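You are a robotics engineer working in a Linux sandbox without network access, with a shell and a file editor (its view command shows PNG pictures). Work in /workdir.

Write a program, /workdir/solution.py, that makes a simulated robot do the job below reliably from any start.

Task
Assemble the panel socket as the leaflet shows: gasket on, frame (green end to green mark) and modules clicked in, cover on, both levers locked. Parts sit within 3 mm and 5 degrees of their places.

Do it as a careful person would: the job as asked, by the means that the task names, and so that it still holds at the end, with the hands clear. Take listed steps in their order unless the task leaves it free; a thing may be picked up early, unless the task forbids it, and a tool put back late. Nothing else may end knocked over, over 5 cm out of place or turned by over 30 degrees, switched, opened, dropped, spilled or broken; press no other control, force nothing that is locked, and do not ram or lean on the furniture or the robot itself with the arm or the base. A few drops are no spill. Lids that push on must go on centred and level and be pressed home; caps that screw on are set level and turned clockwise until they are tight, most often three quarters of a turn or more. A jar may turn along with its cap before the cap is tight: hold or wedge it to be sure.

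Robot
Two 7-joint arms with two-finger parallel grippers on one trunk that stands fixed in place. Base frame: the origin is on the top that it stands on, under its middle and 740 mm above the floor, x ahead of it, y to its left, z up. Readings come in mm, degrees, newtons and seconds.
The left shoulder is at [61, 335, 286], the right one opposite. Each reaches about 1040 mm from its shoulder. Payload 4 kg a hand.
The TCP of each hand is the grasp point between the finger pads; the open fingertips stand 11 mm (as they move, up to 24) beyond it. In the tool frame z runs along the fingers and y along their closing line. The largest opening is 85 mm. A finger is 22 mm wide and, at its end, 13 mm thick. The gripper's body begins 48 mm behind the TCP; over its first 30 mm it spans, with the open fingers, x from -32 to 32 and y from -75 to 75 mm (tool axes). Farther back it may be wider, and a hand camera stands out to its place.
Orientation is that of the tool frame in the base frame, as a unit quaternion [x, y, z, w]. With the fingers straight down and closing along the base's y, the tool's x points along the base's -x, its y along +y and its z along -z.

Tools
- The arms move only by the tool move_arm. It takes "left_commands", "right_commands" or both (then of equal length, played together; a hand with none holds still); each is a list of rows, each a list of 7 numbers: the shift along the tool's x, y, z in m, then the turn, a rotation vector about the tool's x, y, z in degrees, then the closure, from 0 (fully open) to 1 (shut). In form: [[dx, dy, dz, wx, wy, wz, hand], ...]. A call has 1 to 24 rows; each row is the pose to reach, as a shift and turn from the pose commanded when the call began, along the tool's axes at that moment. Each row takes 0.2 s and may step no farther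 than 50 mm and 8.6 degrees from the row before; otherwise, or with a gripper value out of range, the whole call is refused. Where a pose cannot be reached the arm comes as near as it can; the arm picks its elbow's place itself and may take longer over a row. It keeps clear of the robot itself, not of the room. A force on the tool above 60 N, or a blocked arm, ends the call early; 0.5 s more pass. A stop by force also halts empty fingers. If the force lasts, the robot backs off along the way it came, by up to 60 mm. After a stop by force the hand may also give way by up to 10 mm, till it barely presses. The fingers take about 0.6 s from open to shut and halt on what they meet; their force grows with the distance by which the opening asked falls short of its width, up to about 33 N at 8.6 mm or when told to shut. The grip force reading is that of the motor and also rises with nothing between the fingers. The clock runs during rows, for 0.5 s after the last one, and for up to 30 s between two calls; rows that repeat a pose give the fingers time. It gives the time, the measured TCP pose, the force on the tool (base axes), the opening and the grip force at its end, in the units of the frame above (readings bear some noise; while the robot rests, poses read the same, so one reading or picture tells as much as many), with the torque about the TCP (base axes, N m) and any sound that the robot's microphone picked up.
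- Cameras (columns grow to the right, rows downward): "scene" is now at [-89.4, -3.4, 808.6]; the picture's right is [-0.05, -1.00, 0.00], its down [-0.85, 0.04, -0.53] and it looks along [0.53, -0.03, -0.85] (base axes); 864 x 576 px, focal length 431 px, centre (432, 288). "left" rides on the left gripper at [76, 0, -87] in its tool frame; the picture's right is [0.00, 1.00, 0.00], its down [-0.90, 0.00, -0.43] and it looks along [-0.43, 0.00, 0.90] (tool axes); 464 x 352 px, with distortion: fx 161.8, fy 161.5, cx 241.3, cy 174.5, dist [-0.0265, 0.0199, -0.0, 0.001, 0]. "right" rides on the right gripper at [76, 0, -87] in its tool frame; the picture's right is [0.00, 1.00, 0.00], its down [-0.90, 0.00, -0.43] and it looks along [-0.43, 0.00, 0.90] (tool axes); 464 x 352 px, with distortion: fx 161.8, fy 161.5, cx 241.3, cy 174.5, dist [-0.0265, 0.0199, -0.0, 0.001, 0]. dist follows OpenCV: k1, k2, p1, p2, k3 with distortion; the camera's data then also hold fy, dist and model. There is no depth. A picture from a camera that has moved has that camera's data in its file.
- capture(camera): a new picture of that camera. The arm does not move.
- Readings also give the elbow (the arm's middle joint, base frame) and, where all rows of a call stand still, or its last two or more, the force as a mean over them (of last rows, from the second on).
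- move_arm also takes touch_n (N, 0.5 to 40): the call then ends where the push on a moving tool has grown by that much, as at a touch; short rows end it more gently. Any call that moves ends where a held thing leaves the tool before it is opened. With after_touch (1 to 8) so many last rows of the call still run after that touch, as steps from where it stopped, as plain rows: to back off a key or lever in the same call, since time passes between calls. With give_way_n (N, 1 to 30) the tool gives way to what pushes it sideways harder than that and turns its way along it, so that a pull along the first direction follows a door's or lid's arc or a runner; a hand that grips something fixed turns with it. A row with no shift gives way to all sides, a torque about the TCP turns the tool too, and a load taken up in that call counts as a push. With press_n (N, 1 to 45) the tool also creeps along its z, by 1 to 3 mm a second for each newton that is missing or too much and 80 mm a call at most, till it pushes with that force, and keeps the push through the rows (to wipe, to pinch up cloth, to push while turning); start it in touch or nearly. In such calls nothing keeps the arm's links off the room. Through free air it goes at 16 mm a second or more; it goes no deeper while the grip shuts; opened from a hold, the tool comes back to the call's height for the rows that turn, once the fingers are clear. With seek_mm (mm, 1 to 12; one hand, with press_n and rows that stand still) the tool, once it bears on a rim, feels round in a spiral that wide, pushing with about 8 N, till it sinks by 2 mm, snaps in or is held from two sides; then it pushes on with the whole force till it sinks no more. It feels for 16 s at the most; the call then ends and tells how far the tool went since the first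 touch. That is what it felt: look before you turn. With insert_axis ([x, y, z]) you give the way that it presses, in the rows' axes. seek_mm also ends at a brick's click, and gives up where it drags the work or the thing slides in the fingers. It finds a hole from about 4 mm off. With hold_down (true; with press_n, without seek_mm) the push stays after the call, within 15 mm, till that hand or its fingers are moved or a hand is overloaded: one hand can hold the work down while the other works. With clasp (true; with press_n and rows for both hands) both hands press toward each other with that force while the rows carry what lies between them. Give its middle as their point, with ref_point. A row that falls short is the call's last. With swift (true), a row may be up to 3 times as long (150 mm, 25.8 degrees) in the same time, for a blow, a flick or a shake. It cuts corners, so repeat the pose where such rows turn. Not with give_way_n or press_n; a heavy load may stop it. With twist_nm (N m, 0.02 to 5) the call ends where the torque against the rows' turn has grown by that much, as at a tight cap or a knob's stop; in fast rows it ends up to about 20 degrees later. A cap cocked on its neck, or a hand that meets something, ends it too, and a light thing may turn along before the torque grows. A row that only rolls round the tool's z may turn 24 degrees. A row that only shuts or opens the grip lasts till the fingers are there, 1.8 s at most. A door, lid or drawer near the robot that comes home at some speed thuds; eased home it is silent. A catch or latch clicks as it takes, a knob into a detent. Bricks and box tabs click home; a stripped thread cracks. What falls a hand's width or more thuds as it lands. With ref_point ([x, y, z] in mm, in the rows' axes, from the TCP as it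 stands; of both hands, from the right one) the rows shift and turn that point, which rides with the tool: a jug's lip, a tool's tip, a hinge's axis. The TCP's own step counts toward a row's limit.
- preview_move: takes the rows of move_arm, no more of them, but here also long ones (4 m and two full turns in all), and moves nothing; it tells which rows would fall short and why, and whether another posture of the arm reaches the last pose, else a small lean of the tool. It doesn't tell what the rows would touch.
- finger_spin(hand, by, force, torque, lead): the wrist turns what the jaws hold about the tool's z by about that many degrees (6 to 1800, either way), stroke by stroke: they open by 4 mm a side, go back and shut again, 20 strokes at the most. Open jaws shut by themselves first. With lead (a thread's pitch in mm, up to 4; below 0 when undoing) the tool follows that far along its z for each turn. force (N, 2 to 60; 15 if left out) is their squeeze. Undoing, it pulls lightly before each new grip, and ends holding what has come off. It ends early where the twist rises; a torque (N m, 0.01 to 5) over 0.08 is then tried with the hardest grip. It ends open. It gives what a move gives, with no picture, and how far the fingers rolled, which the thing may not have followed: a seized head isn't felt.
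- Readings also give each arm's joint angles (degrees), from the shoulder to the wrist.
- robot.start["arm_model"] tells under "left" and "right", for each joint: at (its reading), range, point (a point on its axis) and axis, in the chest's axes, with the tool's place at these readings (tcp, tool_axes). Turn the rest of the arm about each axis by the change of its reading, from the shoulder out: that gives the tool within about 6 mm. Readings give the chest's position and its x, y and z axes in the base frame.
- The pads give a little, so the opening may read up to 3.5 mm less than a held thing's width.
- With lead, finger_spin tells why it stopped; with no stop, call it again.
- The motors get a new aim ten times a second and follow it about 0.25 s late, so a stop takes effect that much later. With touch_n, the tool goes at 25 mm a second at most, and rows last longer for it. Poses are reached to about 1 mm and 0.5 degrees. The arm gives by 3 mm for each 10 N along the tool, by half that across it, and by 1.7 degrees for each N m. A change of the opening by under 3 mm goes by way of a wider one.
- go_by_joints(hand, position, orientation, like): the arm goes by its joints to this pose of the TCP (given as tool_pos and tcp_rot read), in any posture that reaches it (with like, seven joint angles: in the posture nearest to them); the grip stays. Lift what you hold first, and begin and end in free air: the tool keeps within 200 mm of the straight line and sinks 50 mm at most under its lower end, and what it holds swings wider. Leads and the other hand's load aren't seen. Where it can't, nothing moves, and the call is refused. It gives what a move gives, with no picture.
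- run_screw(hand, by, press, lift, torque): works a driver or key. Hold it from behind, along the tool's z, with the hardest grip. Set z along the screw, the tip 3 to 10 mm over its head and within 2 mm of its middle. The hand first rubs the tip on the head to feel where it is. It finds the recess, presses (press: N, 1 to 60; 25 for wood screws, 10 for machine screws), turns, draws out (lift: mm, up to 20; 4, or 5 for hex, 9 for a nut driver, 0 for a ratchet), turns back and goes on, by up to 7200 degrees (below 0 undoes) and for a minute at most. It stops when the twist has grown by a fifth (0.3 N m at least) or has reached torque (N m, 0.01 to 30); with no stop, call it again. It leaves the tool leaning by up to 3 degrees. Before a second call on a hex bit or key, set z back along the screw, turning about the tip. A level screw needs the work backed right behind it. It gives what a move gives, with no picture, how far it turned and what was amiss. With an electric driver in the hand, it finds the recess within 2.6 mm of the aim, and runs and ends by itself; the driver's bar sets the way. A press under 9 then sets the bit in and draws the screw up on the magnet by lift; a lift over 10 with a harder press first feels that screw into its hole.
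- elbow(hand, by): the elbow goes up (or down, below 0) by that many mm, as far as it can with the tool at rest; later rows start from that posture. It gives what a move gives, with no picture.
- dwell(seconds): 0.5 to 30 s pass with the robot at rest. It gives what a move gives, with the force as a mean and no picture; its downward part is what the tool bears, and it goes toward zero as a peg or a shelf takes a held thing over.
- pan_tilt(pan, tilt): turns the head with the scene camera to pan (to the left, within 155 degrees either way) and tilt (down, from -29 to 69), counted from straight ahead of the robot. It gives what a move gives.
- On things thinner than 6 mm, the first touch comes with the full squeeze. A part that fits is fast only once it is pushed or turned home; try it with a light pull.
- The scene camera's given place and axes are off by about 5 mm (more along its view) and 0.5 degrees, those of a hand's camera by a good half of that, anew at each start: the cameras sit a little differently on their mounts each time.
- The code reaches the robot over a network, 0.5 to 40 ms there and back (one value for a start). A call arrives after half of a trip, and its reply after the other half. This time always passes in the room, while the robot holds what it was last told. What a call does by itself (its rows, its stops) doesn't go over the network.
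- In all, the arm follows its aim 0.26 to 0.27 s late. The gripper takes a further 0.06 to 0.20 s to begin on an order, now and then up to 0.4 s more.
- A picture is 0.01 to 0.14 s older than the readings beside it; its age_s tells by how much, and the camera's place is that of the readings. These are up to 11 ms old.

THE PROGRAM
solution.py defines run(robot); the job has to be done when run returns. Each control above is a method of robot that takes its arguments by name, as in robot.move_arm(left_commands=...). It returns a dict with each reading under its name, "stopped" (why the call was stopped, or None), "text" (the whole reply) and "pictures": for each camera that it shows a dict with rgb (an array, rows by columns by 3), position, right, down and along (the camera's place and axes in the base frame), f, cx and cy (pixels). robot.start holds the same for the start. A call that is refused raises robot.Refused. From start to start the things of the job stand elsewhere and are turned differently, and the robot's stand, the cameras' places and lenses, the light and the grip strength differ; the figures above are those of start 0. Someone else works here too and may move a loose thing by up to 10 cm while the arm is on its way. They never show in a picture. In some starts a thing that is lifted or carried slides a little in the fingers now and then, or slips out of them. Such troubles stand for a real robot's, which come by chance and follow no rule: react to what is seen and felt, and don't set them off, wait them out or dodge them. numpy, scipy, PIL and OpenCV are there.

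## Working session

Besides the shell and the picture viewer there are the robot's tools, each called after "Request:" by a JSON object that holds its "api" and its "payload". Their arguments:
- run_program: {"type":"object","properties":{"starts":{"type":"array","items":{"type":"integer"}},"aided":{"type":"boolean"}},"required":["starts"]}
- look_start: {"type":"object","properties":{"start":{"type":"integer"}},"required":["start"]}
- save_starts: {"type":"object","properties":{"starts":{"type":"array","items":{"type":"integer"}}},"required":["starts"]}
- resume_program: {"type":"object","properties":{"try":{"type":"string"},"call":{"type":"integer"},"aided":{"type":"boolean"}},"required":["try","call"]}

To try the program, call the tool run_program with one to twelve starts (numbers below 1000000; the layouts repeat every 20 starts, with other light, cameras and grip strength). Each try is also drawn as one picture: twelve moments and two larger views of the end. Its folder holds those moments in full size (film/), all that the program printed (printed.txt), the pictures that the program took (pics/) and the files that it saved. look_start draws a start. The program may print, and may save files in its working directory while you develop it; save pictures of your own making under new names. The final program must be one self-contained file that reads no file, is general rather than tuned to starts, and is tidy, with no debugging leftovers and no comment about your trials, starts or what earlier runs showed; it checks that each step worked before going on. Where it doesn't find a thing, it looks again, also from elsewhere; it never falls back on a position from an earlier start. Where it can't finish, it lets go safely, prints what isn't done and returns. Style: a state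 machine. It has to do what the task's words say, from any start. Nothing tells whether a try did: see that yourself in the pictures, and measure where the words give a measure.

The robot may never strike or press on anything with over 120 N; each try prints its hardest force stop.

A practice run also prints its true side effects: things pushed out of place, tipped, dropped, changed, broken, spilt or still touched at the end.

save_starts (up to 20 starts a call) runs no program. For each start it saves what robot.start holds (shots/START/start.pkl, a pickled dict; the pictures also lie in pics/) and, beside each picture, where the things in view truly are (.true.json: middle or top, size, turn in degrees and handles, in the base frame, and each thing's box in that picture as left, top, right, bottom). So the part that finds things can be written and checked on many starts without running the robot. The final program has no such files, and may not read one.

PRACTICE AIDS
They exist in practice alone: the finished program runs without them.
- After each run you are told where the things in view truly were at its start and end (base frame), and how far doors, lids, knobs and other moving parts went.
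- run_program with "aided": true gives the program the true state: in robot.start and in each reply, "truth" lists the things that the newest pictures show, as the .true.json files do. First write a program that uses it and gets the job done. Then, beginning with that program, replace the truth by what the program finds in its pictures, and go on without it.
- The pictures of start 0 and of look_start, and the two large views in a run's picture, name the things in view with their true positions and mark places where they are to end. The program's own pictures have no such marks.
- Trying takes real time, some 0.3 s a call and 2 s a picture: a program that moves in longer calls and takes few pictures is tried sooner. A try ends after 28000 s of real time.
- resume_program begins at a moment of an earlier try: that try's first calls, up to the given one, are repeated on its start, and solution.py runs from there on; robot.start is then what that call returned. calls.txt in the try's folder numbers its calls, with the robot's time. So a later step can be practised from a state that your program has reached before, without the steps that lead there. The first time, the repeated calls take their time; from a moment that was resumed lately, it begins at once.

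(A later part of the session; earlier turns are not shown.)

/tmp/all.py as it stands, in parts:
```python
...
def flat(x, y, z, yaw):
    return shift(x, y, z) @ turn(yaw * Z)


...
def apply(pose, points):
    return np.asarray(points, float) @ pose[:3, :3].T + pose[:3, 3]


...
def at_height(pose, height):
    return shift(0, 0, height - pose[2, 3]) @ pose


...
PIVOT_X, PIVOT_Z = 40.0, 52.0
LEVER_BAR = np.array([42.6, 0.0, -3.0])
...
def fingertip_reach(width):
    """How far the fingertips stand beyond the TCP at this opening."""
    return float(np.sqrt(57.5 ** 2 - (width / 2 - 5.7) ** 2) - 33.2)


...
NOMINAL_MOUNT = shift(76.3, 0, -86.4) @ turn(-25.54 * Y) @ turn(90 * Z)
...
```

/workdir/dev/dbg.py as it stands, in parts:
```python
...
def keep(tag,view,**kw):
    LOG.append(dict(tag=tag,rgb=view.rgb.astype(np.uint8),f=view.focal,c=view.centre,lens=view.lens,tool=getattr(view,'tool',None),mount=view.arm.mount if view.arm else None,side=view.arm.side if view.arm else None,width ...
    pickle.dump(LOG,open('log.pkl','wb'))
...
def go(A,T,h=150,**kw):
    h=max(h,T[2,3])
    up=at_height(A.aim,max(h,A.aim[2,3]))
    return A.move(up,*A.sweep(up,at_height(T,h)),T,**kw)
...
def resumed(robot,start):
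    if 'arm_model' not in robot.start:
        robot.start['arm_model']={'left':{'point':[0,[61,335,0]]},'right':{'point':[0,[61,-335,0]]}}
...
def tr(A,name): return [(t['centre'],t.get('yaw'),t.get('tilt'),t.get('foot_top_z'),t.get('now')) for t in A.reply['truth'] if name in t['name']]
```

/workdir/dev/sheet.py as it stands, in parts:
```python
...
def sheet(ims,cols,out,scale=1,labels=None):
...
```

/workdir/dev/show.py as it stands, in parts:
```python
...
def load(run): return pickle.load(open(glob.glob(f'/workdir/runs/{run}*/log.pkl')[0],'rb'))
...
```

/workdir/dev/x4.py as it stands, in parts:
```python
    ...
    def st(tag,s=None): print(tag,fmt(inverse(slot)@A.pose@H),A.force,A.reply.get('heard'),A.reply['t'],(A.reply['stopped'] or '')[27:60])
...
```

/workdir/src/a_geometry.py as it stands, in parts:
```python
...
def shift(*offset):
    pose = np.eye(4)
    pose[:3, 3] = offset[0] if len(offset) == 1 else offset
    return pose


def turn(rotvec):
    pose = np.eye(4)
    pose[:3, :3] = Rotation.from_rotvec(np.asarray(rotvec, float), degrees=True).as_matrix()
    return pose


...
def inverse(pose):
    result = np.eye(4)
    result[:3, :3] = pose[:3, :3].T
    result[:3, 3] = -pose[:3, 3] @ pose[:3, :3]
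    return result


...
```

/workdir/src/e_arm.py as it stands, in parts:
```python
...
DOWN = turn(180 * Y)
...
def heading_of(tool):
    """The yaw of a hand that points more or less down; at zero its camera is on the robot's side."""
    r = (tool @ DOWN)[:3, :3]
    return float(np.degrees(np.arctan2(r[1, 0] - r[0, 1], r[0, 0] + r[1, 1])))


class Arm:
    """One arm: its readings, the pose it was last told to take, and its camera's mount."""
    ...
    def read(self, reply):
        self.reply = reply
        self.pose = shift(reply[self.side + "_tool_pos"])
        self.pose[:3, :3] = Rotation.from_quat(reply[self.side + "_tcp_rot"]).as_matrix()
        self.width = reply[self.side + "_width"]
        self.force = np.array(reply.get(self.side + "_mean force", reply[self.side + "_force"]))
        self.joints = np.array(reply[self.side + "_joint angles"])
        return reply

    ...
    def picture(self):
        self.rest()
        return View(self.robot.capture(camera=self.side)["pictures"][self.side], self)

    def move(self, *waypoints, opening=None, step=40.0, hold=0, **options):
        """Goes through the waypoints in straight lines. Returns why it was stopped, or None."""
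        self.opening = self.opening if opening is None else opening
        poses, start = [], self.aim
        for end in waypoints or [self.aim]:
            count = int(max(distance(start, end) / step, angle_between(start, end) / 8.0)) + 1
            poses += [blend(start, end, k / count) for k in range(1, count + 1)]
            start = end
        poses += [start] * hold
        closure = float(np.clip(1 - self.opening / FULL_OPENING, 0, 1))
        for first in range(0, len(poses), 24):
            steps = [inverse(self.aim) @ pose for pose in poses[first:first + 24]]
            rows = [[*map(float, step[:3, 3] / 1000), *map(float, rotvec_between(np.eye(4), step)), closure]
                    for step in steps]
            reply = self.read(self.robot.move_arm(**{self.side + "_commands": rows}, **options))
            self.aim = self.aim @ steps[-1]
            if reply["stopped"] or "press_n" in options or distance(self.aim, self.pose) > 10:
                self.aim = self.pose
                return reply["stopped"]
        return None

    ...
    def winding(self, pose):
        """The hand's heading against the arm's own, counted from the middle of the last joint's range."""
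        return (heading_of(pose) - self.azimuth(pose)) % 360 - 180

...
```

```bash
cd /workdir; cat dev/build.sh dev/dbg.py dev/x2.py dev/x4.py dev/show.py dev/sheet.py dev/ov.py
```

```text
#!/bin/bash
cd /workdir; cat src/*.py "$@" > solution.py; python3 -m py_compile solution.py

import pickle
LOG=[]
def keep(tag,view,**kw):
    LOG.append(dict(tag=tag,rgb=view.rgb.astype(np.uint8),f=view.focal,c=view.centre,lens=view.lens,tool=getattr(view,'tool',None),mount=view.arm.mount if view.arm else None,side=view.arm.side if view.arm else None,width=view.arm.width if view.arm else None,placed=getattr(view,'placed',None),**kw))
    pickle.dump(LOG,open('log.pkl','wb'))
def fmt(T):
    return f"{T[:3,3].round(2)} rot{rotvec_between(np.eye(4),T).round(1)}"
def extra(r):
    return {k:v for k,v in r.items() if not k.startswith(('left','right','chest','head','text','truth','pictures','stopped in')) and v is not None}
def true_pose(robot,name,k=0):
    t=[t for t in robot.start['truth'] if t['name']==name][k]
    return flat(*t['centre'][:2],t['foot_top_z'][0],t['yaw'])
def aim_camera(target,yaw,tilt,dist,lean=0):
    cam=flat(*target,yaw)@turn(-tilt*Y)@shift(0,0,dist)@turn(180*Y)@turn(90*Z)@turn(-lean*X)
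    return cam@inverse(NOMINAL_MOUNT)

def go(A,T,h=150,**kw):
    h=max(h,T[2,3])
    up=at_height(A.aim,max(h,A.aim[2,3]))
    return A.move(up,*A.sweep(up,at_height(T,h)),T,**kw)
def best(A,*Ts): return min(Ts,key=lambda T:abs(A.winding(T)))
def resumed(robot,start):
    if 'arm_model' not in robot.start:
        robot.start['arm_model']={'left':{'point':[0,[61,335,0]]},'right':{'point':[0,[61,-335,0]]}}
def brief(r):
    return {k:(v[:90] if isinstance(v,str) else v) for k,v in extra(r).items()}
def tr(A,name): return [(t['centre'],t.get('yaw'),t.get('tilt'),t.get('foot_top_z'),t.get('now')) for t in A.reply['truth'] if name in t['name']]
def pick(A,shape,G,width,top,depth,flip,tag):
    def grasp(G): return G@shift(0,0,top-depth+fingertip_reach(width))@turn(flip*Z)@DOWN
    go(A,shift(0,0,60)@grasp(G),opening=width+22)
    v=A.picture(); f=fit_shape(shape,G,[v],LEVEL); print(tag,fmt(f.pose),f.support); keep(tag,v,T=f.pose)
    G=f.pose; g=grasp(G)
    A.move(g); A.settle(g,1.0)
    A.move(opening=0); print('grip',A.width,A.reply['left_finger_force'],A.force,brief(A.reply))
    H=inverse(A.pose)@G
    A.move(at_height(A.aim,150))
    v=A.picture(); f=fit_shape(shape,A.pose@H,[v],np.array([3,1,.3,1,3,1.]),axes=A.pose[:3,:3]); keep(tag+'h',v,T=f.pose)
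    H2=inverse(A.pose)@f.pose; print('in hand',fmt(inverse(H)@H2),f.support,A.width, fmt(inverse(H2)))
    return H2
def run(robot):
    resumed(robot,1)
    A=Arm(robot,'left'); A.mount=NOMINAL_MOUNT@shift(1.26,-.07,-.74)@turn([.2,-.4,-.2])
    S=flat(530.33,34.89,0,45.3)
    F=flat(651,275,14,45)@shift(-1.5,0,0)
    H=pick(A,FRAME,F,36.6,22,8,180,'frame')
    def st(tag,s=None): print(tag,fmt(inverse(S)@A.pose@H),A.force,brief(A.reply))
    go(A,S@shift(0,0,COLLAR_Z+8)@inverse(H),140)
    T=S@shift(0,0,COLLAR_Z+2)@inverse(H); A.move(T); A.settle(T); st('above')
    A.move(S@shift(0,0,50)@inverse(H),step=2,touch_n=4); st('touch')
    v=A.picture(); keep('fa',v,T=A.pose@H)
    for f in (5,10,20,30):
        A.move(hold=5,press_n=f); st(f'press{f}')
    v=A.picture(); keep('fb',v,T=A.pose@H)
    A.move(opening=46); A.move(at_height(A.aim,130),opening=70); v=A.picture(); print(tr(A,'frame')); keep('fc',v,T=S@shift(0,0,62))
def pick(A,shape,G,width,top,depth,flip,tag):
    flip=min((flip,flip+180),key=lambda f:abs(A.winding(G@turn(f*Z)@DOWN)))
    def grasp(G): return G@shift(0,0,top-depth+fingertip_reach(width))@turn(flip*Z)@DOWN
    go(A,shift(0,0,60)@grasp(G),opening=width+22)
    v=A.picture(); f=fit_shape(shape,G,[v],LEVEL); print(tag,fmt(f.pose),f.support); keep(tag,v,T=f.pose)
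    G=f.pose; g=grasp(G)
    A.move(g); A.settle(g,1.0)
    A.move(opening=0); print('grip',A.width,A.reply['left_finger_force'],A.force,brief(A.reply))
    H=inverse(A.pose)@G
    A.move(at_height(A.aim,150))
    v=A.picture(); f=fit_shape(shape,A.pose@H,[v],np.array([3,1,.3,1,3,1.]),axes=A.pose[:3,:3]); keep(tag+'h',v,T=f.pose)
    H2=inverse(A.pose)@f.pose; print('in hand',fmt(inverse(H)@H2),f.support,A.width, fmt(inverse(H2)))
    return H2
def run(robot):
    resumed(robot,1)
    A=Arm(robot,'left'); A.mount=NOMINAL_MOUNT@shift(1.26,-.07,-.74)@turn([.2,-.4,-.2])
    S=flat(530.33,34.89,0,45.3)
    np.set_printoptions(suppress=True)
    def st(tag,s=None): print(tag,fmt(inverse(slot)@A.pose@H),A.force,A.reply.get('heard'),A.reply['t'],(A.reply['stopped'] or '')[27:60])
    for k,M,flip in ((2,flat(222,-27,0,8),0),(1,flat(405,162,0,147),90),(3,flat(524,143,0,-31),90),(5,flat(694,89,0,-8),0),(4,flat(179,30,0,155),0)):
        w=15 if flip else 30
        H=pick(A,MODULE,M,w,34,11,flip,'mod')
        slot=min((S@shift(SLOT_X[k],0,0)@turn(a*Z) for a in (0,180)),key=lambda T:abs(A.winding(T@inverse(H))))
        go(A,slot@shift(0,0,92)@inverse(H),160)
        for k in range(4):
            T=slot@shift(0,0,87.8)@inverse(H); A.move(T); A.settle(T,0.7); st('above')
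            A.move(shift(0,0,82.5-(A.pose@H)[2,3])@A.aim,step=2,hold=2); st('   in')
            if (A.pose@H)[2,3]<83.8: break
        A.move(shift(0,0,79.5-(A.pose@H)[2,3])@A.aim,step=2,hold=2); st('   in2')
        A.move(opening=w+8); A.move(shift(0,0,18)@A.aim); A.move(opening=0)
        H=inverse(DOWN@shift(0,0,0))@shift(0,0,-24-34)
        A.move(shift(0,0,-18)@A.aim,step=3,touch_n=16); st('   press')
        A.move(at_height(A.aim,150),opening=60)
    v=A.picture(); print(tr(A,'l module')+tr(A,'r module')+tr(A,'a module')+tr(A,'e module')); keep('mc',v,T=slot@shift(0,0,67))
    H=pick(A,COVER,flat(590,334,14,45),52,40.5,22,180,'cover')
    slot=S@turn(180*Z)
    if abs(A.winding(slot@inverse(H)))>abs(A.winding(S@inverse(H))): slot=S
    go(A,slot@shift(0,0,106)@inverse(H),170)
    T=slot@shift(0,0,88)@inverse(H); A.move(T,step=10); A.settle(T,0.7); st('above')
    for k in range(12):
        A.move(shift(0,0,-2.5)@A.aim,hold=2); st('   down')
        if A.force[2]>12: break
    A.move(opening=66); A.move(at_height(A.aim,160),opening=85); v=A.picture(); print(tr(A,'cover')); keep('cc',v,T=slot@shift(0,0,67))
import sys; sys.path.insert(0,'/workdir'); sys.path.insert(0,'/workdir/dev')
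import pickle, glob, numpy as np, cv2, types
from sheet import sheet
src=''.join(open(f).read() for f in sorted(glob.glob('/workdir/src/*.py')))
s=types.ModuleType('s'); sys.modules['s']=s; exec(compile(src,'all','exec'),s.__dict__)
open('/tmp/all.py','w').write(src)
class FA:
    pass
ARMS={}
def mkview(l,mount=None,arm=None):
    pic=dict(rgb=l['rgb'],f=l['f'][0],fy=l['f'][1],cx=l['c'][0],cy=l['c'][1],dist=l['lens'])
    if l['side']:
        a=arm or FA(); a.pose=l['tool']; a.width=l['width']; a.side=l['side']
        if arm is None: a.mount=l['mount'] if mount is None else mount
        return s.View(pic,a)
    P=l['placed']; pic.update(position=P[:3,3],right=P[:3,0],down=P[:3,1],along=P[:3,2]); return s.View(pic)
def load(run): return pickle.load(open(glob.glob(f'/workdir/runs/{run}*/log.pkl')[0],'rb'))
def overlay(v,items,crop=None,S=3,hand=False):
    x0,y0,x1,y1=crop or (0,0,v.rgb.shape[1],v.rgb.shape[0])
    im=cv2.resize(v.rgb[y0:y1,x0:x1].astype(np.uint8),None,fx=S,fy=S,interpolation=cv2.INTER_CUBIC)
    tr=lambda q:(int(round((q[0]+.5-x0)*S-.5)),int(round((q[1]+.5-y0)*S-.5)))
    for shape,T in items:
        for q in v.edges_of(shape,T,[])[2]: cv2.circle(im,tr(q),1 if S>2 else 0,(255,0,255),-1)
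    if hand:
        for b in v.hand.solids:
            c=s.apply(v.tool,s.surface_points(b,2)); 
            h=cv2.convexHull(np.array([tr(q) for q in np.clip(v.project(c),-500,1000)],np.int32)); cv2.polylines(im,[h],True,(0,255,0),1)
    return im
import sys,pickle,cv2,numpy as np
def sheet(ims,cols,out,scale=1,labels=None):
    ims=[cv2.resize(np.ascontiguousarray(i),None,fx=scale,fy=scale,interpolation=cv2.INTER_CUBIC) for i in ims]
    H=max(i.shape[0] for i in ims);W=max(i.shape[1] for i in ims)
    rows=(len(ims)+cols-1)//cols
    S=np.zeros((rows*H,cols*W,3),np.uint8)
    for k,i in enumerate(ims):
        if i.ndim==2: i=np.dstack([i]*3)
        i=np.clip(i,0,255).astype(np.uint8).copy()
        if labels: cv2.putText(i,str(labels[k]),(3,14),0,0.5,(255,0,255),1)
        S[k//cols*H:k//cols*H+i.shape[0],k%cols*W:k%cols*W+i.shape[1]]=i
    cv2.imwrite(out,S[:,:,::-1])
import pickle,json,numpy as np,cv2
for g in range(5):
    ims=[]
    for s in range(g*4,g*4+4):
        d=pickle.load(open(f'shots/{s}/start.pkl','rb'))
        im=d['pictures']['scene']['rgb'][:,:,::-1].copy()
        cv2.putText(im,str(s),(10,30),0,1,(0,0,255),2)
        ims.append(im)
    cv2.imwrite(f'dev/ov{g}.png',np.vstack([np.hstack(ims[:2]),np.hstack(ims[2:])]))
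for s in range(20):
    T={}
    print('---',s)
    seen=set()
    for c in ['scene','left','right']:
        for t in json.load(open(f'shots/{s}/pics/000_{c}.true.json'))['things']:
            k=(t['name'],tuple(t['centre']))
            if k in seen: continue
            seen.add(k)
            print('  ',c[0],t['name'],t['centre'],t.get('size'),t.get('yaw'),t.get('tilt'),t.get('foot_top_z'),t.get('pivot',''),t.get('axis',''),t.get('now',''))
```

View /workdir/start0/pics/000_scene.png

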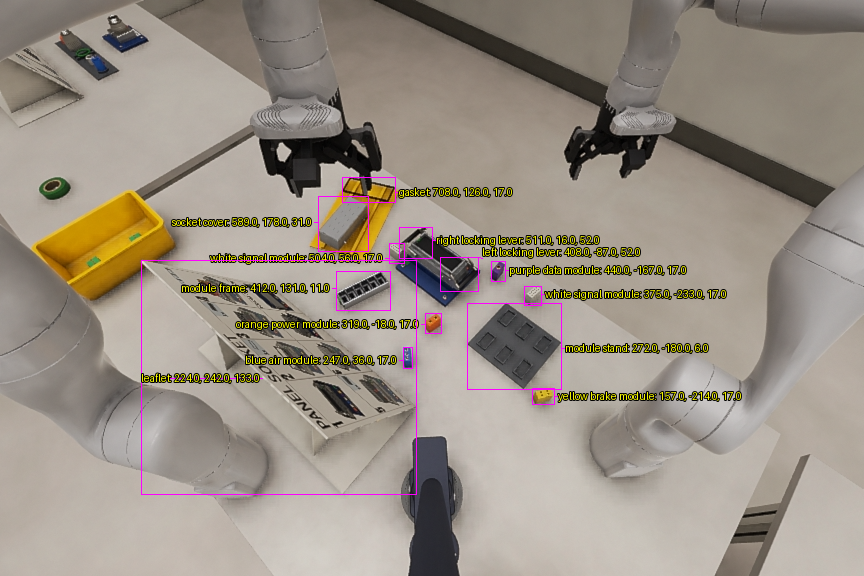

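```bash
cd /workdir; python3 - <<'E'
import re
p='src/e_arm.py'; t=open(p).read()
t=t.replace("""            steps = [inverse(self.aim) @ pose for pose in poses[first:first + 24]]
""","""            batch = poses[first:first + 24]
            steps = [inverse(self.aim) @ pose for pose in batch]
""").replace("self.aim = self.aim @ steps[-1]","self.aim = pose_of(batch[-1][:3, 3], Rotation.from_matrix(batch[-1][:3, :3]))")
t=t.replace("""        self.pose = shift(reply[self.side + "_tool_pos"])
        self.pose[:3, :3] = Rotation.from_quat(reply[self.side + "_tcp_rot"]).as_matrix()
""","""        self.pose = pose_of(reply[self.side + "_tool_pos"], Rotation.from_quat(reply[self.side + "_tcp_rot"]))
""")
open(p,'w').write(t)
p='src/a_geometry.py'; t=open(p).read()
t=t.replace('''def turn(rotvec):
    pose = np.eye(4)
    pose[:3, :3] = Rotation.from_rotvec(np.asarray(rotvec, float), degrees=True).as_matrix()
    return pose
''','''def pose_of(position, rotation):
    pose = shift(position)
    pose[:3, :3] = rotation.as_matrix()
    return pose


def turn(rotvec):
    pose = np.eye(4)
    pose[:3, :3] = cv2.Rodrigues(np.radians(np.asarray(rotvec, float)))[0]
    return pose
''')
open(p,'w').write(t)
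E
cat shots/1/pics/000_scene.true.json | head -c 5000; python3 dev/ov.py | head -30
```

```text
{"time_s": 0.0, "things": [{"name": "gasket", "centre": [711.0, 214.0, 17.0], "size": [124.0, 52.0, 5.0], "yaw": 45.0, "tilt": 0, "foot_top_z": [14.0, 19.0], "box": [437, 125, 477, 163]}, {"name": "socket cover", "centre": [590.0, 334.0, 35.0], "size": [124.0, 64.0, 41.0], "yaw": 45.0, "tilt": 0, "foot_top_z": [14.0, 55.0], "box": [377, 135, 418, 187]}, {"name": "module frame", "centre": [651.0, 275.0, 25.0], "size": [112.0, 37.0, 22.0], "yaw": 45.0, "tilt": 0, "foot_top_z": [14.0, 36.0], "box": [412, 133, 444, 171]}, {"name": "orange power module", "centre": [279.0, 73.0, 17.0], "size": [15.0, 30.0, 34.0], "yaw": -141.0, "tilt": 0, "foot_top_z": [0.0, 34.0], "box": [455, 291, 471, 308]}, {"name": "white signal module", "centre": [524.0, 143.0, 17.0], "size": [15.0, 30.0, 34.0], "yaw": -31.0, "tilt": 0, "foot_top_z": [0.0, 34.0], "box": [456, 194, 470, 213]}, {"name": "blue air module", "centre": [222.0, -27.0, 17.0], "size": [15.0, 30.0, 34.0], "yaw": 8.0, "tilt": 0, "foot_top_z": [0.0, 34.0], "box": [494, 330, 512, 345]}, {"name": "white signal module", "centre": [405.0, 162.0, 17.0], "size": [15.0, 30.0, 34.0], "yaw": 147.0, "tilt": 0, "foot_top_z": [0.0, 34.0], "box": [434, 231, 447, 250]}, {"name": "purple data module", "centre": [179.0, 30.0, 17.0], "size": [15.0, 30.0, 34.0], "yaw": 155.0, "tilt": 0, "foot_top_z": [0.0, 34.0], "box": [461, 339, 479, 359]}, {"name": "yellow brake module", "centre": [694.0, 89.0, 17.0], "size": [15.0, 30.0, 34.0], "yaw": -8.0, "tilt": 0, "foot_top_z": [0.0, 34.0], "box": [495, 150, 509, 167]}, {"name": "leaflet", "centre": [335.0, 354.0, 133.0], "size": [420.0, 193.0, 265.0], "yaw": 51.0, "tilt": 0, "foot_top_z": [0.0, 265.0], "box": [251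, 105, 436, 341]}, {"name": "left locking lever", "centre": [478.0, -17.0, 52.0], "handles": [[472.0, -23.0, 49.0]], "moves": "turns", "axis": [0.71, -0.71, 0.0], "pivot": [502.0, 7.0, 52.0], "now": 45.0, "shut_open": [0.0, 45.0], "box": [507, 210, 542, 238]}, {"name": "module stand", "centre": [343.0, -110.0, 6.0], "size": [140.0, 130.0, 12.0], "yaw": 45.0, "tilt": 0, "foot_top_z": [0.0, 12.0], "box": [509, 264, 597, 341]}, {"name": "right locking lever", "centre": [582.0, 87.0, 52.0], "handles": [[589.0, 94.0, 49.0]], "moves": "turns", "axis": [-0.71, 0.71, 0.0], "pivot": [559.0, 64.0, 52.0], "now": 45.0, "shut_open": [0.0, 45.0], "box": [479, 172, 510, 198]}, {"name": "ribbed parts board", "centre": [650.0, 274.0, 7.0], "size": [144.0, 230.0, 14.0], "yaw": 45.0, "tilt": 0, "foot_top_z": [0.0, 14.0], "box": [376, 127, 480, 193]}]}--- 0
   s gasket [708.0, 126.0, 17.0] [124.0, 52.0, 5.0] 70.0 0 [14.0, 19.0]   
   s socket cover [589.0, 178.0, 31.0] [124.0, 64.0, 41.0] 150.0 9 [4.0, 58.0]   
   s module frame [412.0, 131.0, 11.0] [112.0, 37.0, 22.0] 118.0 0 [0.0, 22.0]   
   s orange power module [319.0, -18.0, 17.0] [15.0, 30.0, 34.0] -146.0 0 [0.0, 34.0]   
   s white signal module [375.0, -233.0, 17.0] [15.0, 30.0, 34.0] -140.0 0 [0.0, 34.0]   
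   s blue air module [247.0, 36.0, 17.0] [15.0, 30.0, 34.0] -89.0 0 [0.0, 34.0]   
   s white signal module [504.0, 56.0, 17.0] [15.0, 30.0, 34.0] 135.0 0 [0.0, 34.0]   
   s purple data module [440.0, -167.0, 17.0] [15.0, 30.0, 34.0] -130.0 0 [0.0, 34.0]   
   s yellow brake module [157.0, -214.0, 17.0] [15.0, 30.0, 34.0] -170.0 0 [0.0, 34.0]   
   s left locking lever [408.0, -87.0, 52.0] None None None None [431.0, -64.0, 52.0] [0.71, -0.71, 0.0] 45.0
   s leaflet [224.0, 242.0, 133.0] [420.0, 193.0, 265.0] 48.0 0 [0.0, 265.0]   
   s module stand [272.0, -180.0, 6.0] [140.0, 130.0, 12.0] 45.0 0 [0.0, 12.0]   
   s right locking lever [511.0, 16.0, 52.0] None None None None [488.0, -7.0, 52.0] [-0.71, 0.71, 0.0] 45.0
--- 1
   s gasket [711.0, 214.0, 17.0] [124.0, 52.0, 5.0] 45.0 0 [14.0, 19.0]   
   s socket cover [590.0, 334.0, 35.0] [124.0, 64.0, 41.0] 45.0 0 [14.0, 55.0]   
   s module frame [651.0, 275.0, 25.0] [112.0, 37.0, 22.0] 45.0 0 [14.0, 36.0]   
   s orange power module [279.0, 73.0, 17.0] [15.0, 30.0, 34.0] -141.0 0 [0.0, 34.0]   
   s white signal module [524.0, 143.0, 17.0] [15.0, 30.0, 34.0] -31.0 0 [0.0, 34.0]   
   s blue air module [222.0, -27.0, 17.0] [15.0, 30.0, 34.0] 8.0 0 [0.0, 34.0]   
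   s white signal module [405.0, 162.0, 17.0] [15.0, 30.0, 34.0] 147.0 0 [0.0, 34.0]   
   s purple data module [179.0, 30.0, 17.0] [15.0, 30.0, 34.0] 155.0 0 [0.0, 34.0]   
   s yellow brake module [694.0, 89.0, 17.0] [15.0, 30.0, 34.0] -8.0 0 [0.0, 34.0]   
   s leaflet [335.0, 354.0, 133.0] [420.0, 193.0, 265.0] 51.0 0 [0.0, 265.0]   
   s left locking lever [478.0, -17.0, 52.0] None None None None [502.0, 7.0, 52.0] [0.71, -0.71, 0.0] 45.0
   s module stand [343.0, -110.0, 6.0] [140.0, 130.0, 12.0] 45.0 0 [0.0, 12.0]   
   s right locking lever [582.0, 87.0, 52.0] None None None None [559.0, 64.0, 52.0] [-0.71, 0.71, 0.0] 45.0
   s ribbed parts board [650.0, 274.0, 7.0] [144.0, 230.0, 14.0] 45.0 0 [0.0, 14.0]   
--- 2Traceback (most recent call last):
  File "/workdir/dev/ov.py", line 19, in <module>
    print('  ',c[0],t['name'],t['centre'],t.get('size'),t.get('yaw'),t.get('tilt'),t.get('foot_top_z'),t.get('pivot',''),t.get('axis',''),t.get('now',''))
    ~~~~~^^^^^^^^^^^^^^^^^^^^^^^^^^^^^^^^^^^^^^^^^^^^^^^^^^^^^^^^^^^^^^^^^^^^^^^^^^^^^^^^^^^^^^^^^^^^^^^^^^^^^^^^^^^^^^^^^^^^^^^^^^^^^^^^^^^^^^^^^^^^^^^^^
BrokenPipeError: [Errno 32] Broken pipe
```

```bash
cd /workdir; python3 - <<'E'
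p='dev/x4.py'; t=open(p).read()
t=t.replace("""        A.move(shift(0,0,-18)@A.aim,step=3,touch_n=16); st('   press')
""","""        top=slot@shift(0,0,101+24)@turn(heading_of(inverse(slot)@A.pose)*Z)@DOWN
        A.move(shift(0,0,13)@top,hold=1); st('   top')
        for d in (5,2,0,-2,-4,-6):
            A.move(shift(0,0,d)@top,step=3,hold=2); st(f'   press{d}')
""")
open(p,'w').write(t)
E
dev/build.sh dev/dbg.py dev/x4.py; cat runs/010_start1/calls.txt | tail -8
```

```text
151 193.1 s move_arm
152 194.3 s move_arm
153 195.5 s move_arm
154 196.6 s move_arm
155 198.0 s move_arm
156 199.3 s move_arm
157 200.3 s dwell
158 200.3 s capture
```

Request:
{"api": "resume_program", "payload": {"try": "010_start1", "call": 157, "aided": true}}

```text
start 1: the program ran to its end; ended at 405 s after 172 calls; force stops 0; side effects: none; picture: runs/012_start1/film.png
truly, at the start (base frame, mm): gasket middle [711.0, 214.0, 17.0], turned 45.0 degrees; socket cover middle [590.0, 334.0, 35.0], turned 45.0 degrees; module frame middle [651.0, 275.0, 25.0], turned 45.0 degrees; orange power module middle [279.0, 73.0, 17.0], turned -141.0 degrees; white signal module middle [524.0, 143.0, 17.0], turned -31.0 degrees; blue air module middle [222.0, -27.0, 17.0], turned 8.0 degrees; white signal module middle [405.0, 162.0, 17.0], turned 147.0 degrees; purple data module middle [179.0, 30.0, 17.0], turned 155.0 degrees; yellow brake module middle [694.0, 89.0, 17.0], turned -8.0 degrees; leaflet middle [335.0, 354.0, 133.0], turned 51.0 degrees; left locking lever middle [478.0, -17.0, 52.0], turned to 45.0 degrees (shut 0.0, open 45.0); module stand middle [343.0, -110.0, 6.0], turned 45.0 degrees; right locking lever middle [582.0, 87.0, 52.0], turned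 to 45.0 degrees (shut 0.0, open 45.0); ribbed parts board middle [650.0, 274.0, 7.0], turned 45.0 degrees
truly, at the end (base frame, mm): gasket middle [531.0, 35.0, 65.0], turned 45.0 degrees; socket cover middle [530.0, 35.0, 88.0], turned 45.0 degrees; left locking lever middle [478.0, -17.0, 52.0], turned to 45.0 degrees (shut 0.0, open 45.0); right locking lever middle [582.0, 87.0, 52.0], turned to 45.0 degrees (shut 0.0, open 45.0); module stand middle [343.0, -110.0, 6.0], turned 45.0 degrees; ribbed parts board middle [650.0, 274.0, 7.0], turned 45.0 degrees; leaflet middle [335.0, 354.0, 133.0], turned 51.0 degrees
truly, parts that move: left locking lever turns from 0 (shut) to 45 (open) degrees: 45 at the start, 45 to 45 on the way, 45 at the end; right locking lever turns from 0 (shut) to 45 (open) degrees: 45 at the start, 45 to 45 on the way, 45 at the end
] rot[-0.  -1.2  0.1] 0.7162659418846004 30.0 [-0.01 -0.3  46.52] rot[   0.  -178.7   -0.6]
above [ 0.15  0.13 88.08] rot[ 0.  -0.1  0.1] [0.  0.4 0. ] None 354.3 
   in [ 0.04 -0.03 81.78] rot[-0.1 -0.   0.1] [ 0.01  0.02 -0.53] None 355.9 
   in2 [ 0.08 -0.12 80.98] rot[ 0.2 -0.1  0.1] [ 0.54 -2.04  1.14] None 357.2 
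   top [-0.03  0.46 80.1 ] rot[ 0.1 -0.1  0.5] [0.9 0.3 2.1] None 361.6 
   press5 [-0.14  0.42 72.8 ] rot[-0.  -0.1  0.5] [1.42 0.44 3.84] None 363.1 
   press2 [-0.49  0.57 71.8 ] rot[ 0.1 -0.   0.5] [0.57 1.47 5.69] None 364.5 
   press0 [-0.91  0.87 70.5 ] rot[0.2 0.2 0.6] [1.52 1.81 7.43] None 365.7 
   press-2 [-0.57  0.72 67.5 ] rot[0.  0.1 0.6] [1.55 2.09 6.  ] snap 366.9 
   press-4 [-1.06  0.73 66.8 ] rot[0.2 0.2 0.6] [2.12 1.76 7.88] None 368.0 
   press-6 [-1.06  0.73 66.8 ] rot[0.2 0.2 0.6] [ 0.99  2.   10.33] None 369.2 
[([537.0, 41.0, 84.0], -135.0, 0, [67.0, 101.0], None), ([512.0, 17.0, 84.0], 45.0, 0, [67.0, 101.0], None), ([499.0, 4.0, 84.0], -135.0, 0, [67.0, 101.0], None), ([524.0, 29.0, 84.0], 45.0, 0, [67.0, 101.0], None), ([549.0, 54.0, 84.0], -135.0, 0, [67.0, 101.0], None), ([562.0, 66.0, 84.0], 46.0, 0, [67.0, 101.0], None)]
cover [589.96 333.14  14.  ] rot[ 0.  -0.  45.8] 0.7724945597011593
grip 51.8 31.3 [-0.27 -0.06  0.42] {'t': 379.1}
in hand [-0.32  0.08 -0.11] rot[ 0.1  0.8 -0.2] 0.6782978129230888 51.8 [-1.16  0.33 39.3 ] rot[179.7   0.6   0.8]
above [ 0.17  0.18 87.7 ] rot[-0.1  0.2 -0.1] [-0.2  0.2 -2.2] None 387.0 
   down [ 0.03  0.18 85.2 ] rot[-0.1  0.2 -0.1] [ 0.   -0.05 -2.21] None 388.2 
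   down [-0.11  0.04 82.6 ] rot[-0.1  0.2 -0.1] [ 0.05  0.02 -2.26] None 389.4 
   down [-0.04  0.11 80.  ] rot[-0.1  0.2 -0.1] [ 0.29 -0.25 -2.05] None 390.5 
   down [ 0.17  0.18 77.4 ] rot[-0.1  0.2 -0.1] [ 0.08  0.29 -1.87] None 391.7 
   down [-0.89  0.4  74.6 ] rot[-0.1  0.2 -0.1] [ 0.19  0.29 -2.36] None 392.9 
   down [-0.75  0.25 71.9 ] rot[-0.1  0.2 -0.1] [ 0.19  0.19 -2.14] None 394.0 
   down [-0.57  0.67 69.4 ] rot[-0.2  0.2 -0.2] [ 1.01 -0.95 -1.96] None 395.2 
   down [-0.74  0.62 67.8 ] rot[-0.2 -0.  -0.2] [ 2.32  0.01 -1.13] None 396.4 
   down [-0.64  0.48 67.29] rot[-0.1  0.5 -0.2] [1.32 0.6  2.7 ] None 397.5 
   down [-0.54  0.48 66.89] rot[ 0.   0.5 -0.2] [0.45 0.8  5.17] None 398.7 
   down [-0.59  0.44 66.89] rot[ 0.2  0.6 -0.2] [-0.74  1.87 10.36] None 399.9 
   down [-0.44  0.24 66.79] rot[ 0.1  0.4 -0.2] [-1.08  2.96 14.69] None 401.0 
[([530.0, 35.0, 88.0], 45.0, 0, [67.0, 108.0], None)]
```

```bash
cd /workdir; grep -E "press|top" runs/012_start1/printed.txt | head -40; tail -3 runs/012_start1/calls.txt; ls runs/012_start1 runs/012_start1/film runs/004_start0/pics runs/005_start0/pics
```

```text
   top [-1.79  0.36 80.1 ] rot[   0.2    0.1 -179.7] [-0.2 -0.2  0. ] None 224.2 
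   press5 [-2.14  0.43 73.3 ] rot[   0.2    0.1 -179.7] [-0.36  0.14  2.35] None 225.8 
   press2 [-1.79  0.08 72.1 ] rot[   0.2    0.1 -179.7] [-1.33  0.89  5.09] None 227.1 
   press0 [-1.8   0.01 71.1 ] rot[   0.     0.  -179.7] [-3.02  1.03  7.69] None 228.3 
   press-2 [-1.62  0.06 68.2 ] rot[  -0.2    0.1 -179.7] [-2.59  0.41  5.87] None 229.5 
   press-4 [-1.73  0.08 66.9 ] rot[   0.     0.  -179.6] [-2.58  1.28  7.45] snap 230.6 
   press-6 [-1.62  0.04 66.9 ] rot[   0.2   -0.1 -179.7] [-2.53  1.57  9.45] None 231.8 
   top [-1.34 -0.39 81.5 ] rot[-0.   0.  90.1] [-0.2 -0.6  0.6] None 258.2 
   press5 [-1.41  0.24 73.6 ] rot[-0.   0.  90.1] [0.23 0.77 2.39] None 259.8 
   press2 [-0.95  0.22 71.8 ] rot[-0.  -0.1 90.1] [-0.58  1.52  5.43] None 261.1 
   press0 [-1.02 -0.22 70.7 ] rot[-0.1  0.  90.1] [-2.26  2.85  7.58] None 262.3 
   press-2 [-1.15  0.21 68.1 ] rot[-0.1  0.  90.2] [-1.12  2.01  5.34] snap 263.5 
   press-4 [-1.08 -0.01 66.8 ] rot[-0.1  0.  90.2] [-2.13  3.01  7.26] None 264.6 
   press-6 [-1.08 -0.01 66.8 ] rot[-0.1  0.  90.2] [-2.7   3.35  9.18] None 265.8 
   top [ 1.89  0.97 79.3 ] rot[  0.6   0.  -89.6] [-0.6  0.6  0.6] None 300.3 
   press5 [ 2.03  1.03 73.1 ] rot[  0.5   0.2 -89.6] [0.17 0.71 3.24] None 301.9 
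   press2 [ 1.31  1.24 71.5 ] rot[  0.4   0.4 -89.5] [-0.35  1.24  6.17] None 303.2 
   press0 [ 1.29  1.   70.9 ] rot[  0.5   0.1 -89.6] [-0.69  1.28  7.23] None 304.4 
   press-2 [ 1.22  1.21 67.5 ] rot[  0.5   0.1 -89.6] [-1.53  1.34  6.14] snap 305.6 
   press-4 [ 1.36  1.21 66.9 ] rot[  0.5   0.1 -89.6] [-1.76  1.55  7.16] None 306.7 
   press-6 [ 1.35  1.27 66.8 ] rot[  0.4   0.3 -89.5] [-0.88  1.69  8.97] None 307.9 
   top [-0.4   0.04 80.8 ] rot[   0.    -0.4 -179.4] [-0.2  0.8  0.3] None 330.2 
   press5 [-0.36 -0.22 73.7 ] rot[   0.2   -0.5 -179.4] [0.87 0.83 2.71] None 331.8 
   press2 [ 0.1  -0.46 71.8 ] rot[   0.    -0.4 -179.2] [0.78 1.15 4.92] None 333.1 
   press0 [-0.04 -0.66 71.2 ] rot[  -0.1   -0.2 -179.3] [0.01 1.79 6.91] None 334.3 
   press-2 [ 0.06 -0.49 69.2 ] rot[  -0.1   -0.3 -179.2] [-0.21  1.56  6.2 ] None 335.5 
   press-4 [-0.01 -0.42 67.  ] rot[  -0.1   -0.3 -179.2] [-0.22  1.45  6.65] snap 336.6 
   press-6 [ 0.06 -0.49 66.9 ] rot[  -0.1   -0.3 -179.2] [-1.41  1.98  9.85] None 337.8 
   top [-0.03  0.46 80.1 ] rot[ 0.1 -0.1  0.5] [0.9 0.3 2.1] None 361.6 
   press5 [-0.14  0.42 72.8 ] rot[-0.  -0.1  0.5] [1.42 0.44 3.84] None 363.1 
   press2 [-0.49  0.57 71.8 ] rot[ 0.1 -0.   0.5] [0.57 1.47 5.69] None 364.5 
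   press0 [-0.91  0.87 70.5 ] rot[0.2 0.2 0.6] [1.52 1.81 7.43] None 365.7 
   press-2 [-0.57  0.72 67.5 ] rot[0.  0.1 0.6] [1.55 2.09 6.  ] snap 366.9 
   press-4 [-1.06  0.73 66.8 ] rot[0.2 0.2 0.6] [2.12 1.76 7.88] None 368.0 
   press-6 [-1.06  0.73 66.8 ] rot[0.2 0.2 0.6] [ 0.99  2.   10.33] None 369.2 
327 403.8 s move_arm
328 404.8 s dwell
329 404.9 s capture
runs/004_start0/pics:
000_left.json
000_left.png
000_right.json
000_right.png
000_scene.json
000_scene.png
006_right.json
006_right.png
009_right.json
009_right.png
011_right.json
011_right.png
013_right.json
013_right.png
020_right.json
020_right.png
022_right.json
022_right.png
027_right.json
027_right.png
029_right.json
029_right.png
035_right.json
035_right.png
037_right.json
037_right.png
042_right.json
042_right.png
044_right.json
044_right.png

runs/005_start0/pics:
000_left.json
000_left.png
000_right.json
000_right.png
000_scene.json
000_scene.png
008_right.json
008_right.png
014_right.json
014_right.png
020_right.json
020_right.png
030_right.json
030_right.png
036_right.json
036_right.png
042_right.json
042_right.png
051_right.json
051_right.png
057_right.json
057_right.png
068_right.json
068_right.png
076_right.json
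076_right.png
084_right.json
084_right.png
094_right.json
094_right.png
100_right.json
100_right.png

runs/012_start1:
calls.txt
film
film.png
log.pkl
pics
printed.txt
solution.py

runs/012_start1/film:
00_199s.png
01_210s.png
02_233s.png
03_247s.png
04_261s.png
05_276s.png
06_307s.png
07_323s.png
08_342s.png
09_361s.png
10_401s.png
11_405s.png
```

View /workdir/runs/012_start1/film.png

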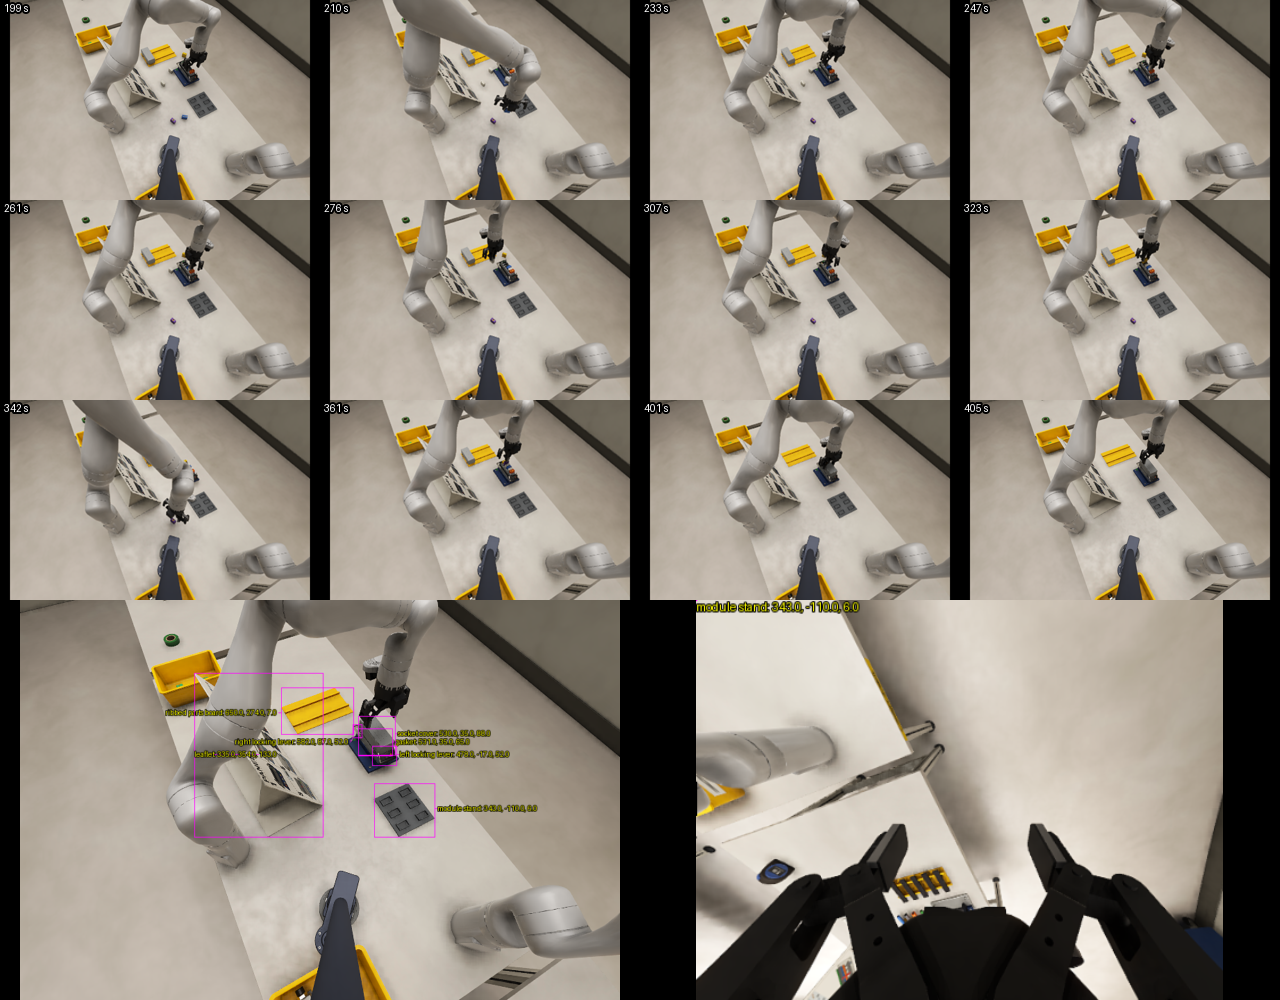

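```bash
cd /workdir; cat > dev/x5.py <<'E'
def run(robot):
    resumed(robot,1)
    A=Arm(robot,'left'); A.mount=NOMINAL_MOUNT@shift(1.26,-.07,-.74)@turn([.2,-.4,-.2])
    S=flat(530.33,34.89,0,45.3)
    np.set_printoptions(suppress=True)
    def st(tag): 
        P=inverse(S)@A.pose
        print(tag,P[:3,3].round(1),(A.force@S[:3,:3]).round(1),A.width,A.reply.get('heard'),(A.reply['stopped'] or '')[27:60],[t[-1] for t in tr(A,'lever')])
    for end in (-1,1):
        E=S@turn((0 if end>0 else 180)*Z)
        hd=min((0,180),key=lambda a:abs(A.winding(E@shift(80,0,80)@turn(a*Z)@DOWN)))
        def at(ang,out=5):
            p=np.array([PIVOT_X,0,PIVOT_Z])+apply(turn(-ang*Y),LEVER_BAR)
            return E@shift(p+[out,0,fingertip_reach(60)-7])@turn(hd*Z)@DOWN
        go(A,shift(0,0,50)@at(0),160,opening=80); keep('l0',A.picture())
        A.move(at(0),hold=1); st('at'); keep('l1',A.picture())
        A.move(opening=0); st('grip')
        for a in (7,14,21,28,35,40,45,48):
            A.move(at(a),hold=2); st(a)
        keep('l2',A.picture())
        A.move(opening=75); st('open')
        A.move(at_height(A.aim,160)); keep('l3',A.picture()); st('up')
E
dev/build.sh dev/dbg.py dev/x5.py
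```

```text
(no output)
```

Request:
{"api": "resume_program", "payload": {"try": "012_start1", "call": 328, "aided": true}}

```text
start 1: the program ran to its end; ended at 447 s after 42 calls; force stops 0; side effects: none; picture: runs/013_start1/film.png
truly, at the start (base frame, mm): gasket middle [711.0, 214.0, 17.0], turned 45.0 degrees; socket cover middle [590.0, 334.0, 35.0], turned 45.0 degrees; module frame middle [651.0, 275.0, 25.0], turned 45.0 degrees; orange power module middle [279.0, 73.0, 17.0], turned -141.0 degrees; white signal module middle [524.0, 143.0, 17.0], turned -31.0 degrees; blue air module middle [222.0, -27.0, 17.0], turned 8.0 degrees; white signal module middle [405.0, 162.0, 17.0], turned 147.0 degrees; purple data module middle [179.0, 30.0, 17.0], turned 155.0 degrees; yellow brake module middle [694.0, 89.0, 17.0], turned -8.0 degrees; leaflet middle [335.0, 354.0, 133.0], turned 51.0 degrees; left locking lever middle [478.0, -17.0, 52.0], turned to 45.0 degrees (shut 0.0, open 45.0); module stand middle [343.0, -110.0, 6.0], turned 45.0 degrees; right locking lever middle [582.0, 87.0, 52.0], turned to 45.0 degrees (shut 0.0, open 45.0); ribbed parts board middle [650.0, 274.0, 7.0], turned 45.0 degrees
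truly, at the end (base frame, mm): gasket middle [531.0, 35.0, 65.0], turned 45.0 degrees; socket cover middle [530.0, 35.0, 88.0], turned 45.0 degrees; right locking lever middle [575.0, 80.0, 76.0], turned to 0.0 degrees (shut 0.0, open 45.0); left locking lever middle [485.0, -10.0, 76.0], turned to -0.0 degrees (shut 0.0, open 45.0); ribbed parts board middle [650.0, 274.0, 7.0], turned 45.0 degrees; module stand middle [343.0, -110.0, 6.0], turned 45.0 degrees; leaflet middle [335.0, 354.0, 133.0], turned 51.0 degrees
truly, parts that move: left locking lever turns from 0 (shut) to 45 (open) degrees: 45 at the start, -0 to 45 on the way, -0 at the end; right locking lever turns from 0 (shut) to 45 (open) degrees: 45 at the start, 0 to 45 on the way, 0 at the end
at [-88.3   0.6  61.8] [-0.2  1.1  0.1] 80.0 None  [45.0, 45.0]
grip [-88.3   0.8  61.9] [0.4 1.6 0.8] 60.9 None  [45.0, 45.0]
7 [-88.5   0.7  65.5] [ 1.5  1.4 -3.7] 60.9 None  [40.1, 45.0]
14 [-88.3   0.6  71.6] [-1.2  2.5 -3.6] 60.9 None  [32.1, 45.0]
21 [-87.6   0.6  77. ] [-2.4  2.5 -3. ] 60.9 None  [25.0, 45.0]
28 [-86.1   0.8  82.3] [-1.8  3.2 -2.4] 60.9 None  [17.5, 45.0]
35 [-83.5   0.7  87.7] [-2.9  2.9 -1.7] 60.9 None  [9.6, 45.0]
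40 [-80.7   0.7  92.5] [-1.7  4.5  1.3] 60.9 None  [2.2, 45.0]
45 [-79.7   0.7  93.7] [-3.1  4.   0.2] 60.9 None  [-0.0, 45.0]
48 [-79.6   0.7  94. ] [-5.5  2.5 -2.9] 60.9 None  [-0.0, 45.0]
open [-79.4   0.4  94.5] [-0.3  0.5 -0.3] 75.6 None  [-0.0, 45.0]
up [-74.9   0.2 161.2] [-0.2 -0.2  0.2] 75.6 None  [-0.0, 45.0]
at [87.4 -0.3 61.8] [-0.1  1.1  0.3] 80.4 None  [45.0, -0.0]
grip [87.6 -0.4 62. ] [0.2 0.  0.5] 60.8 None  [45.0, -0.0]
7 [87.7 -0.4 65.7] [ 0.8 -1.5 -4.3] 60.8 None  [39.3, -0.0]
14 [87.5 -0.  72.3] [ 1.5 -1.  -2.5] 60.8 None  [31.2, -0.0]
21 [86.7 -0.3 76.8] [ 2.5 -2.9 -3.3] 60.8 None  [24.6, -0.0]
28 [85.5  0.  81. ] [ 3.5 -2.2 -3.1] 60.8 None  [18.8, -0.0]
35 [83.5 -0.1 85.7] [ 3.4 -2.2 -2.7] 60.8 None  [12.0, -0.0]
40 [80.1 -0.2 91.2] [1.7 0.1 1.7] 60.8 None  [2.9, -0.0]
45 [78.9  0.2 92.9] [ 2.8 -2.8  1.4] 60.8 None  [0.0, -0.0]
48 [78.7  0.1 93.1] [ 5.8 -3.8 -2.5] 60.8 None  [-0.0, -0.0]
open [78.5  0.3 93. ] [ 0.4 -0.2 -0.2] 75.9 None  [0.0, -0.0]
up [ 76.7  -0.7 161.9] [-0.2  0.1  0.2] 75.9 None  [0.0, -0.0]
```

```bash
cd /workdir; python3 - <<'E'
import sys; sys.path.insert(0,'dev')
from show import *
L=load('013'); L2=load('012')
ims=[l['rgb'] for l in L]+[l['rgb'] for l in L2 if l['tag'] in('mc','cc','coverh','cover')]
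sheet(ims,4,'dev/v.png',1)
E
```

```text
(no output)
```

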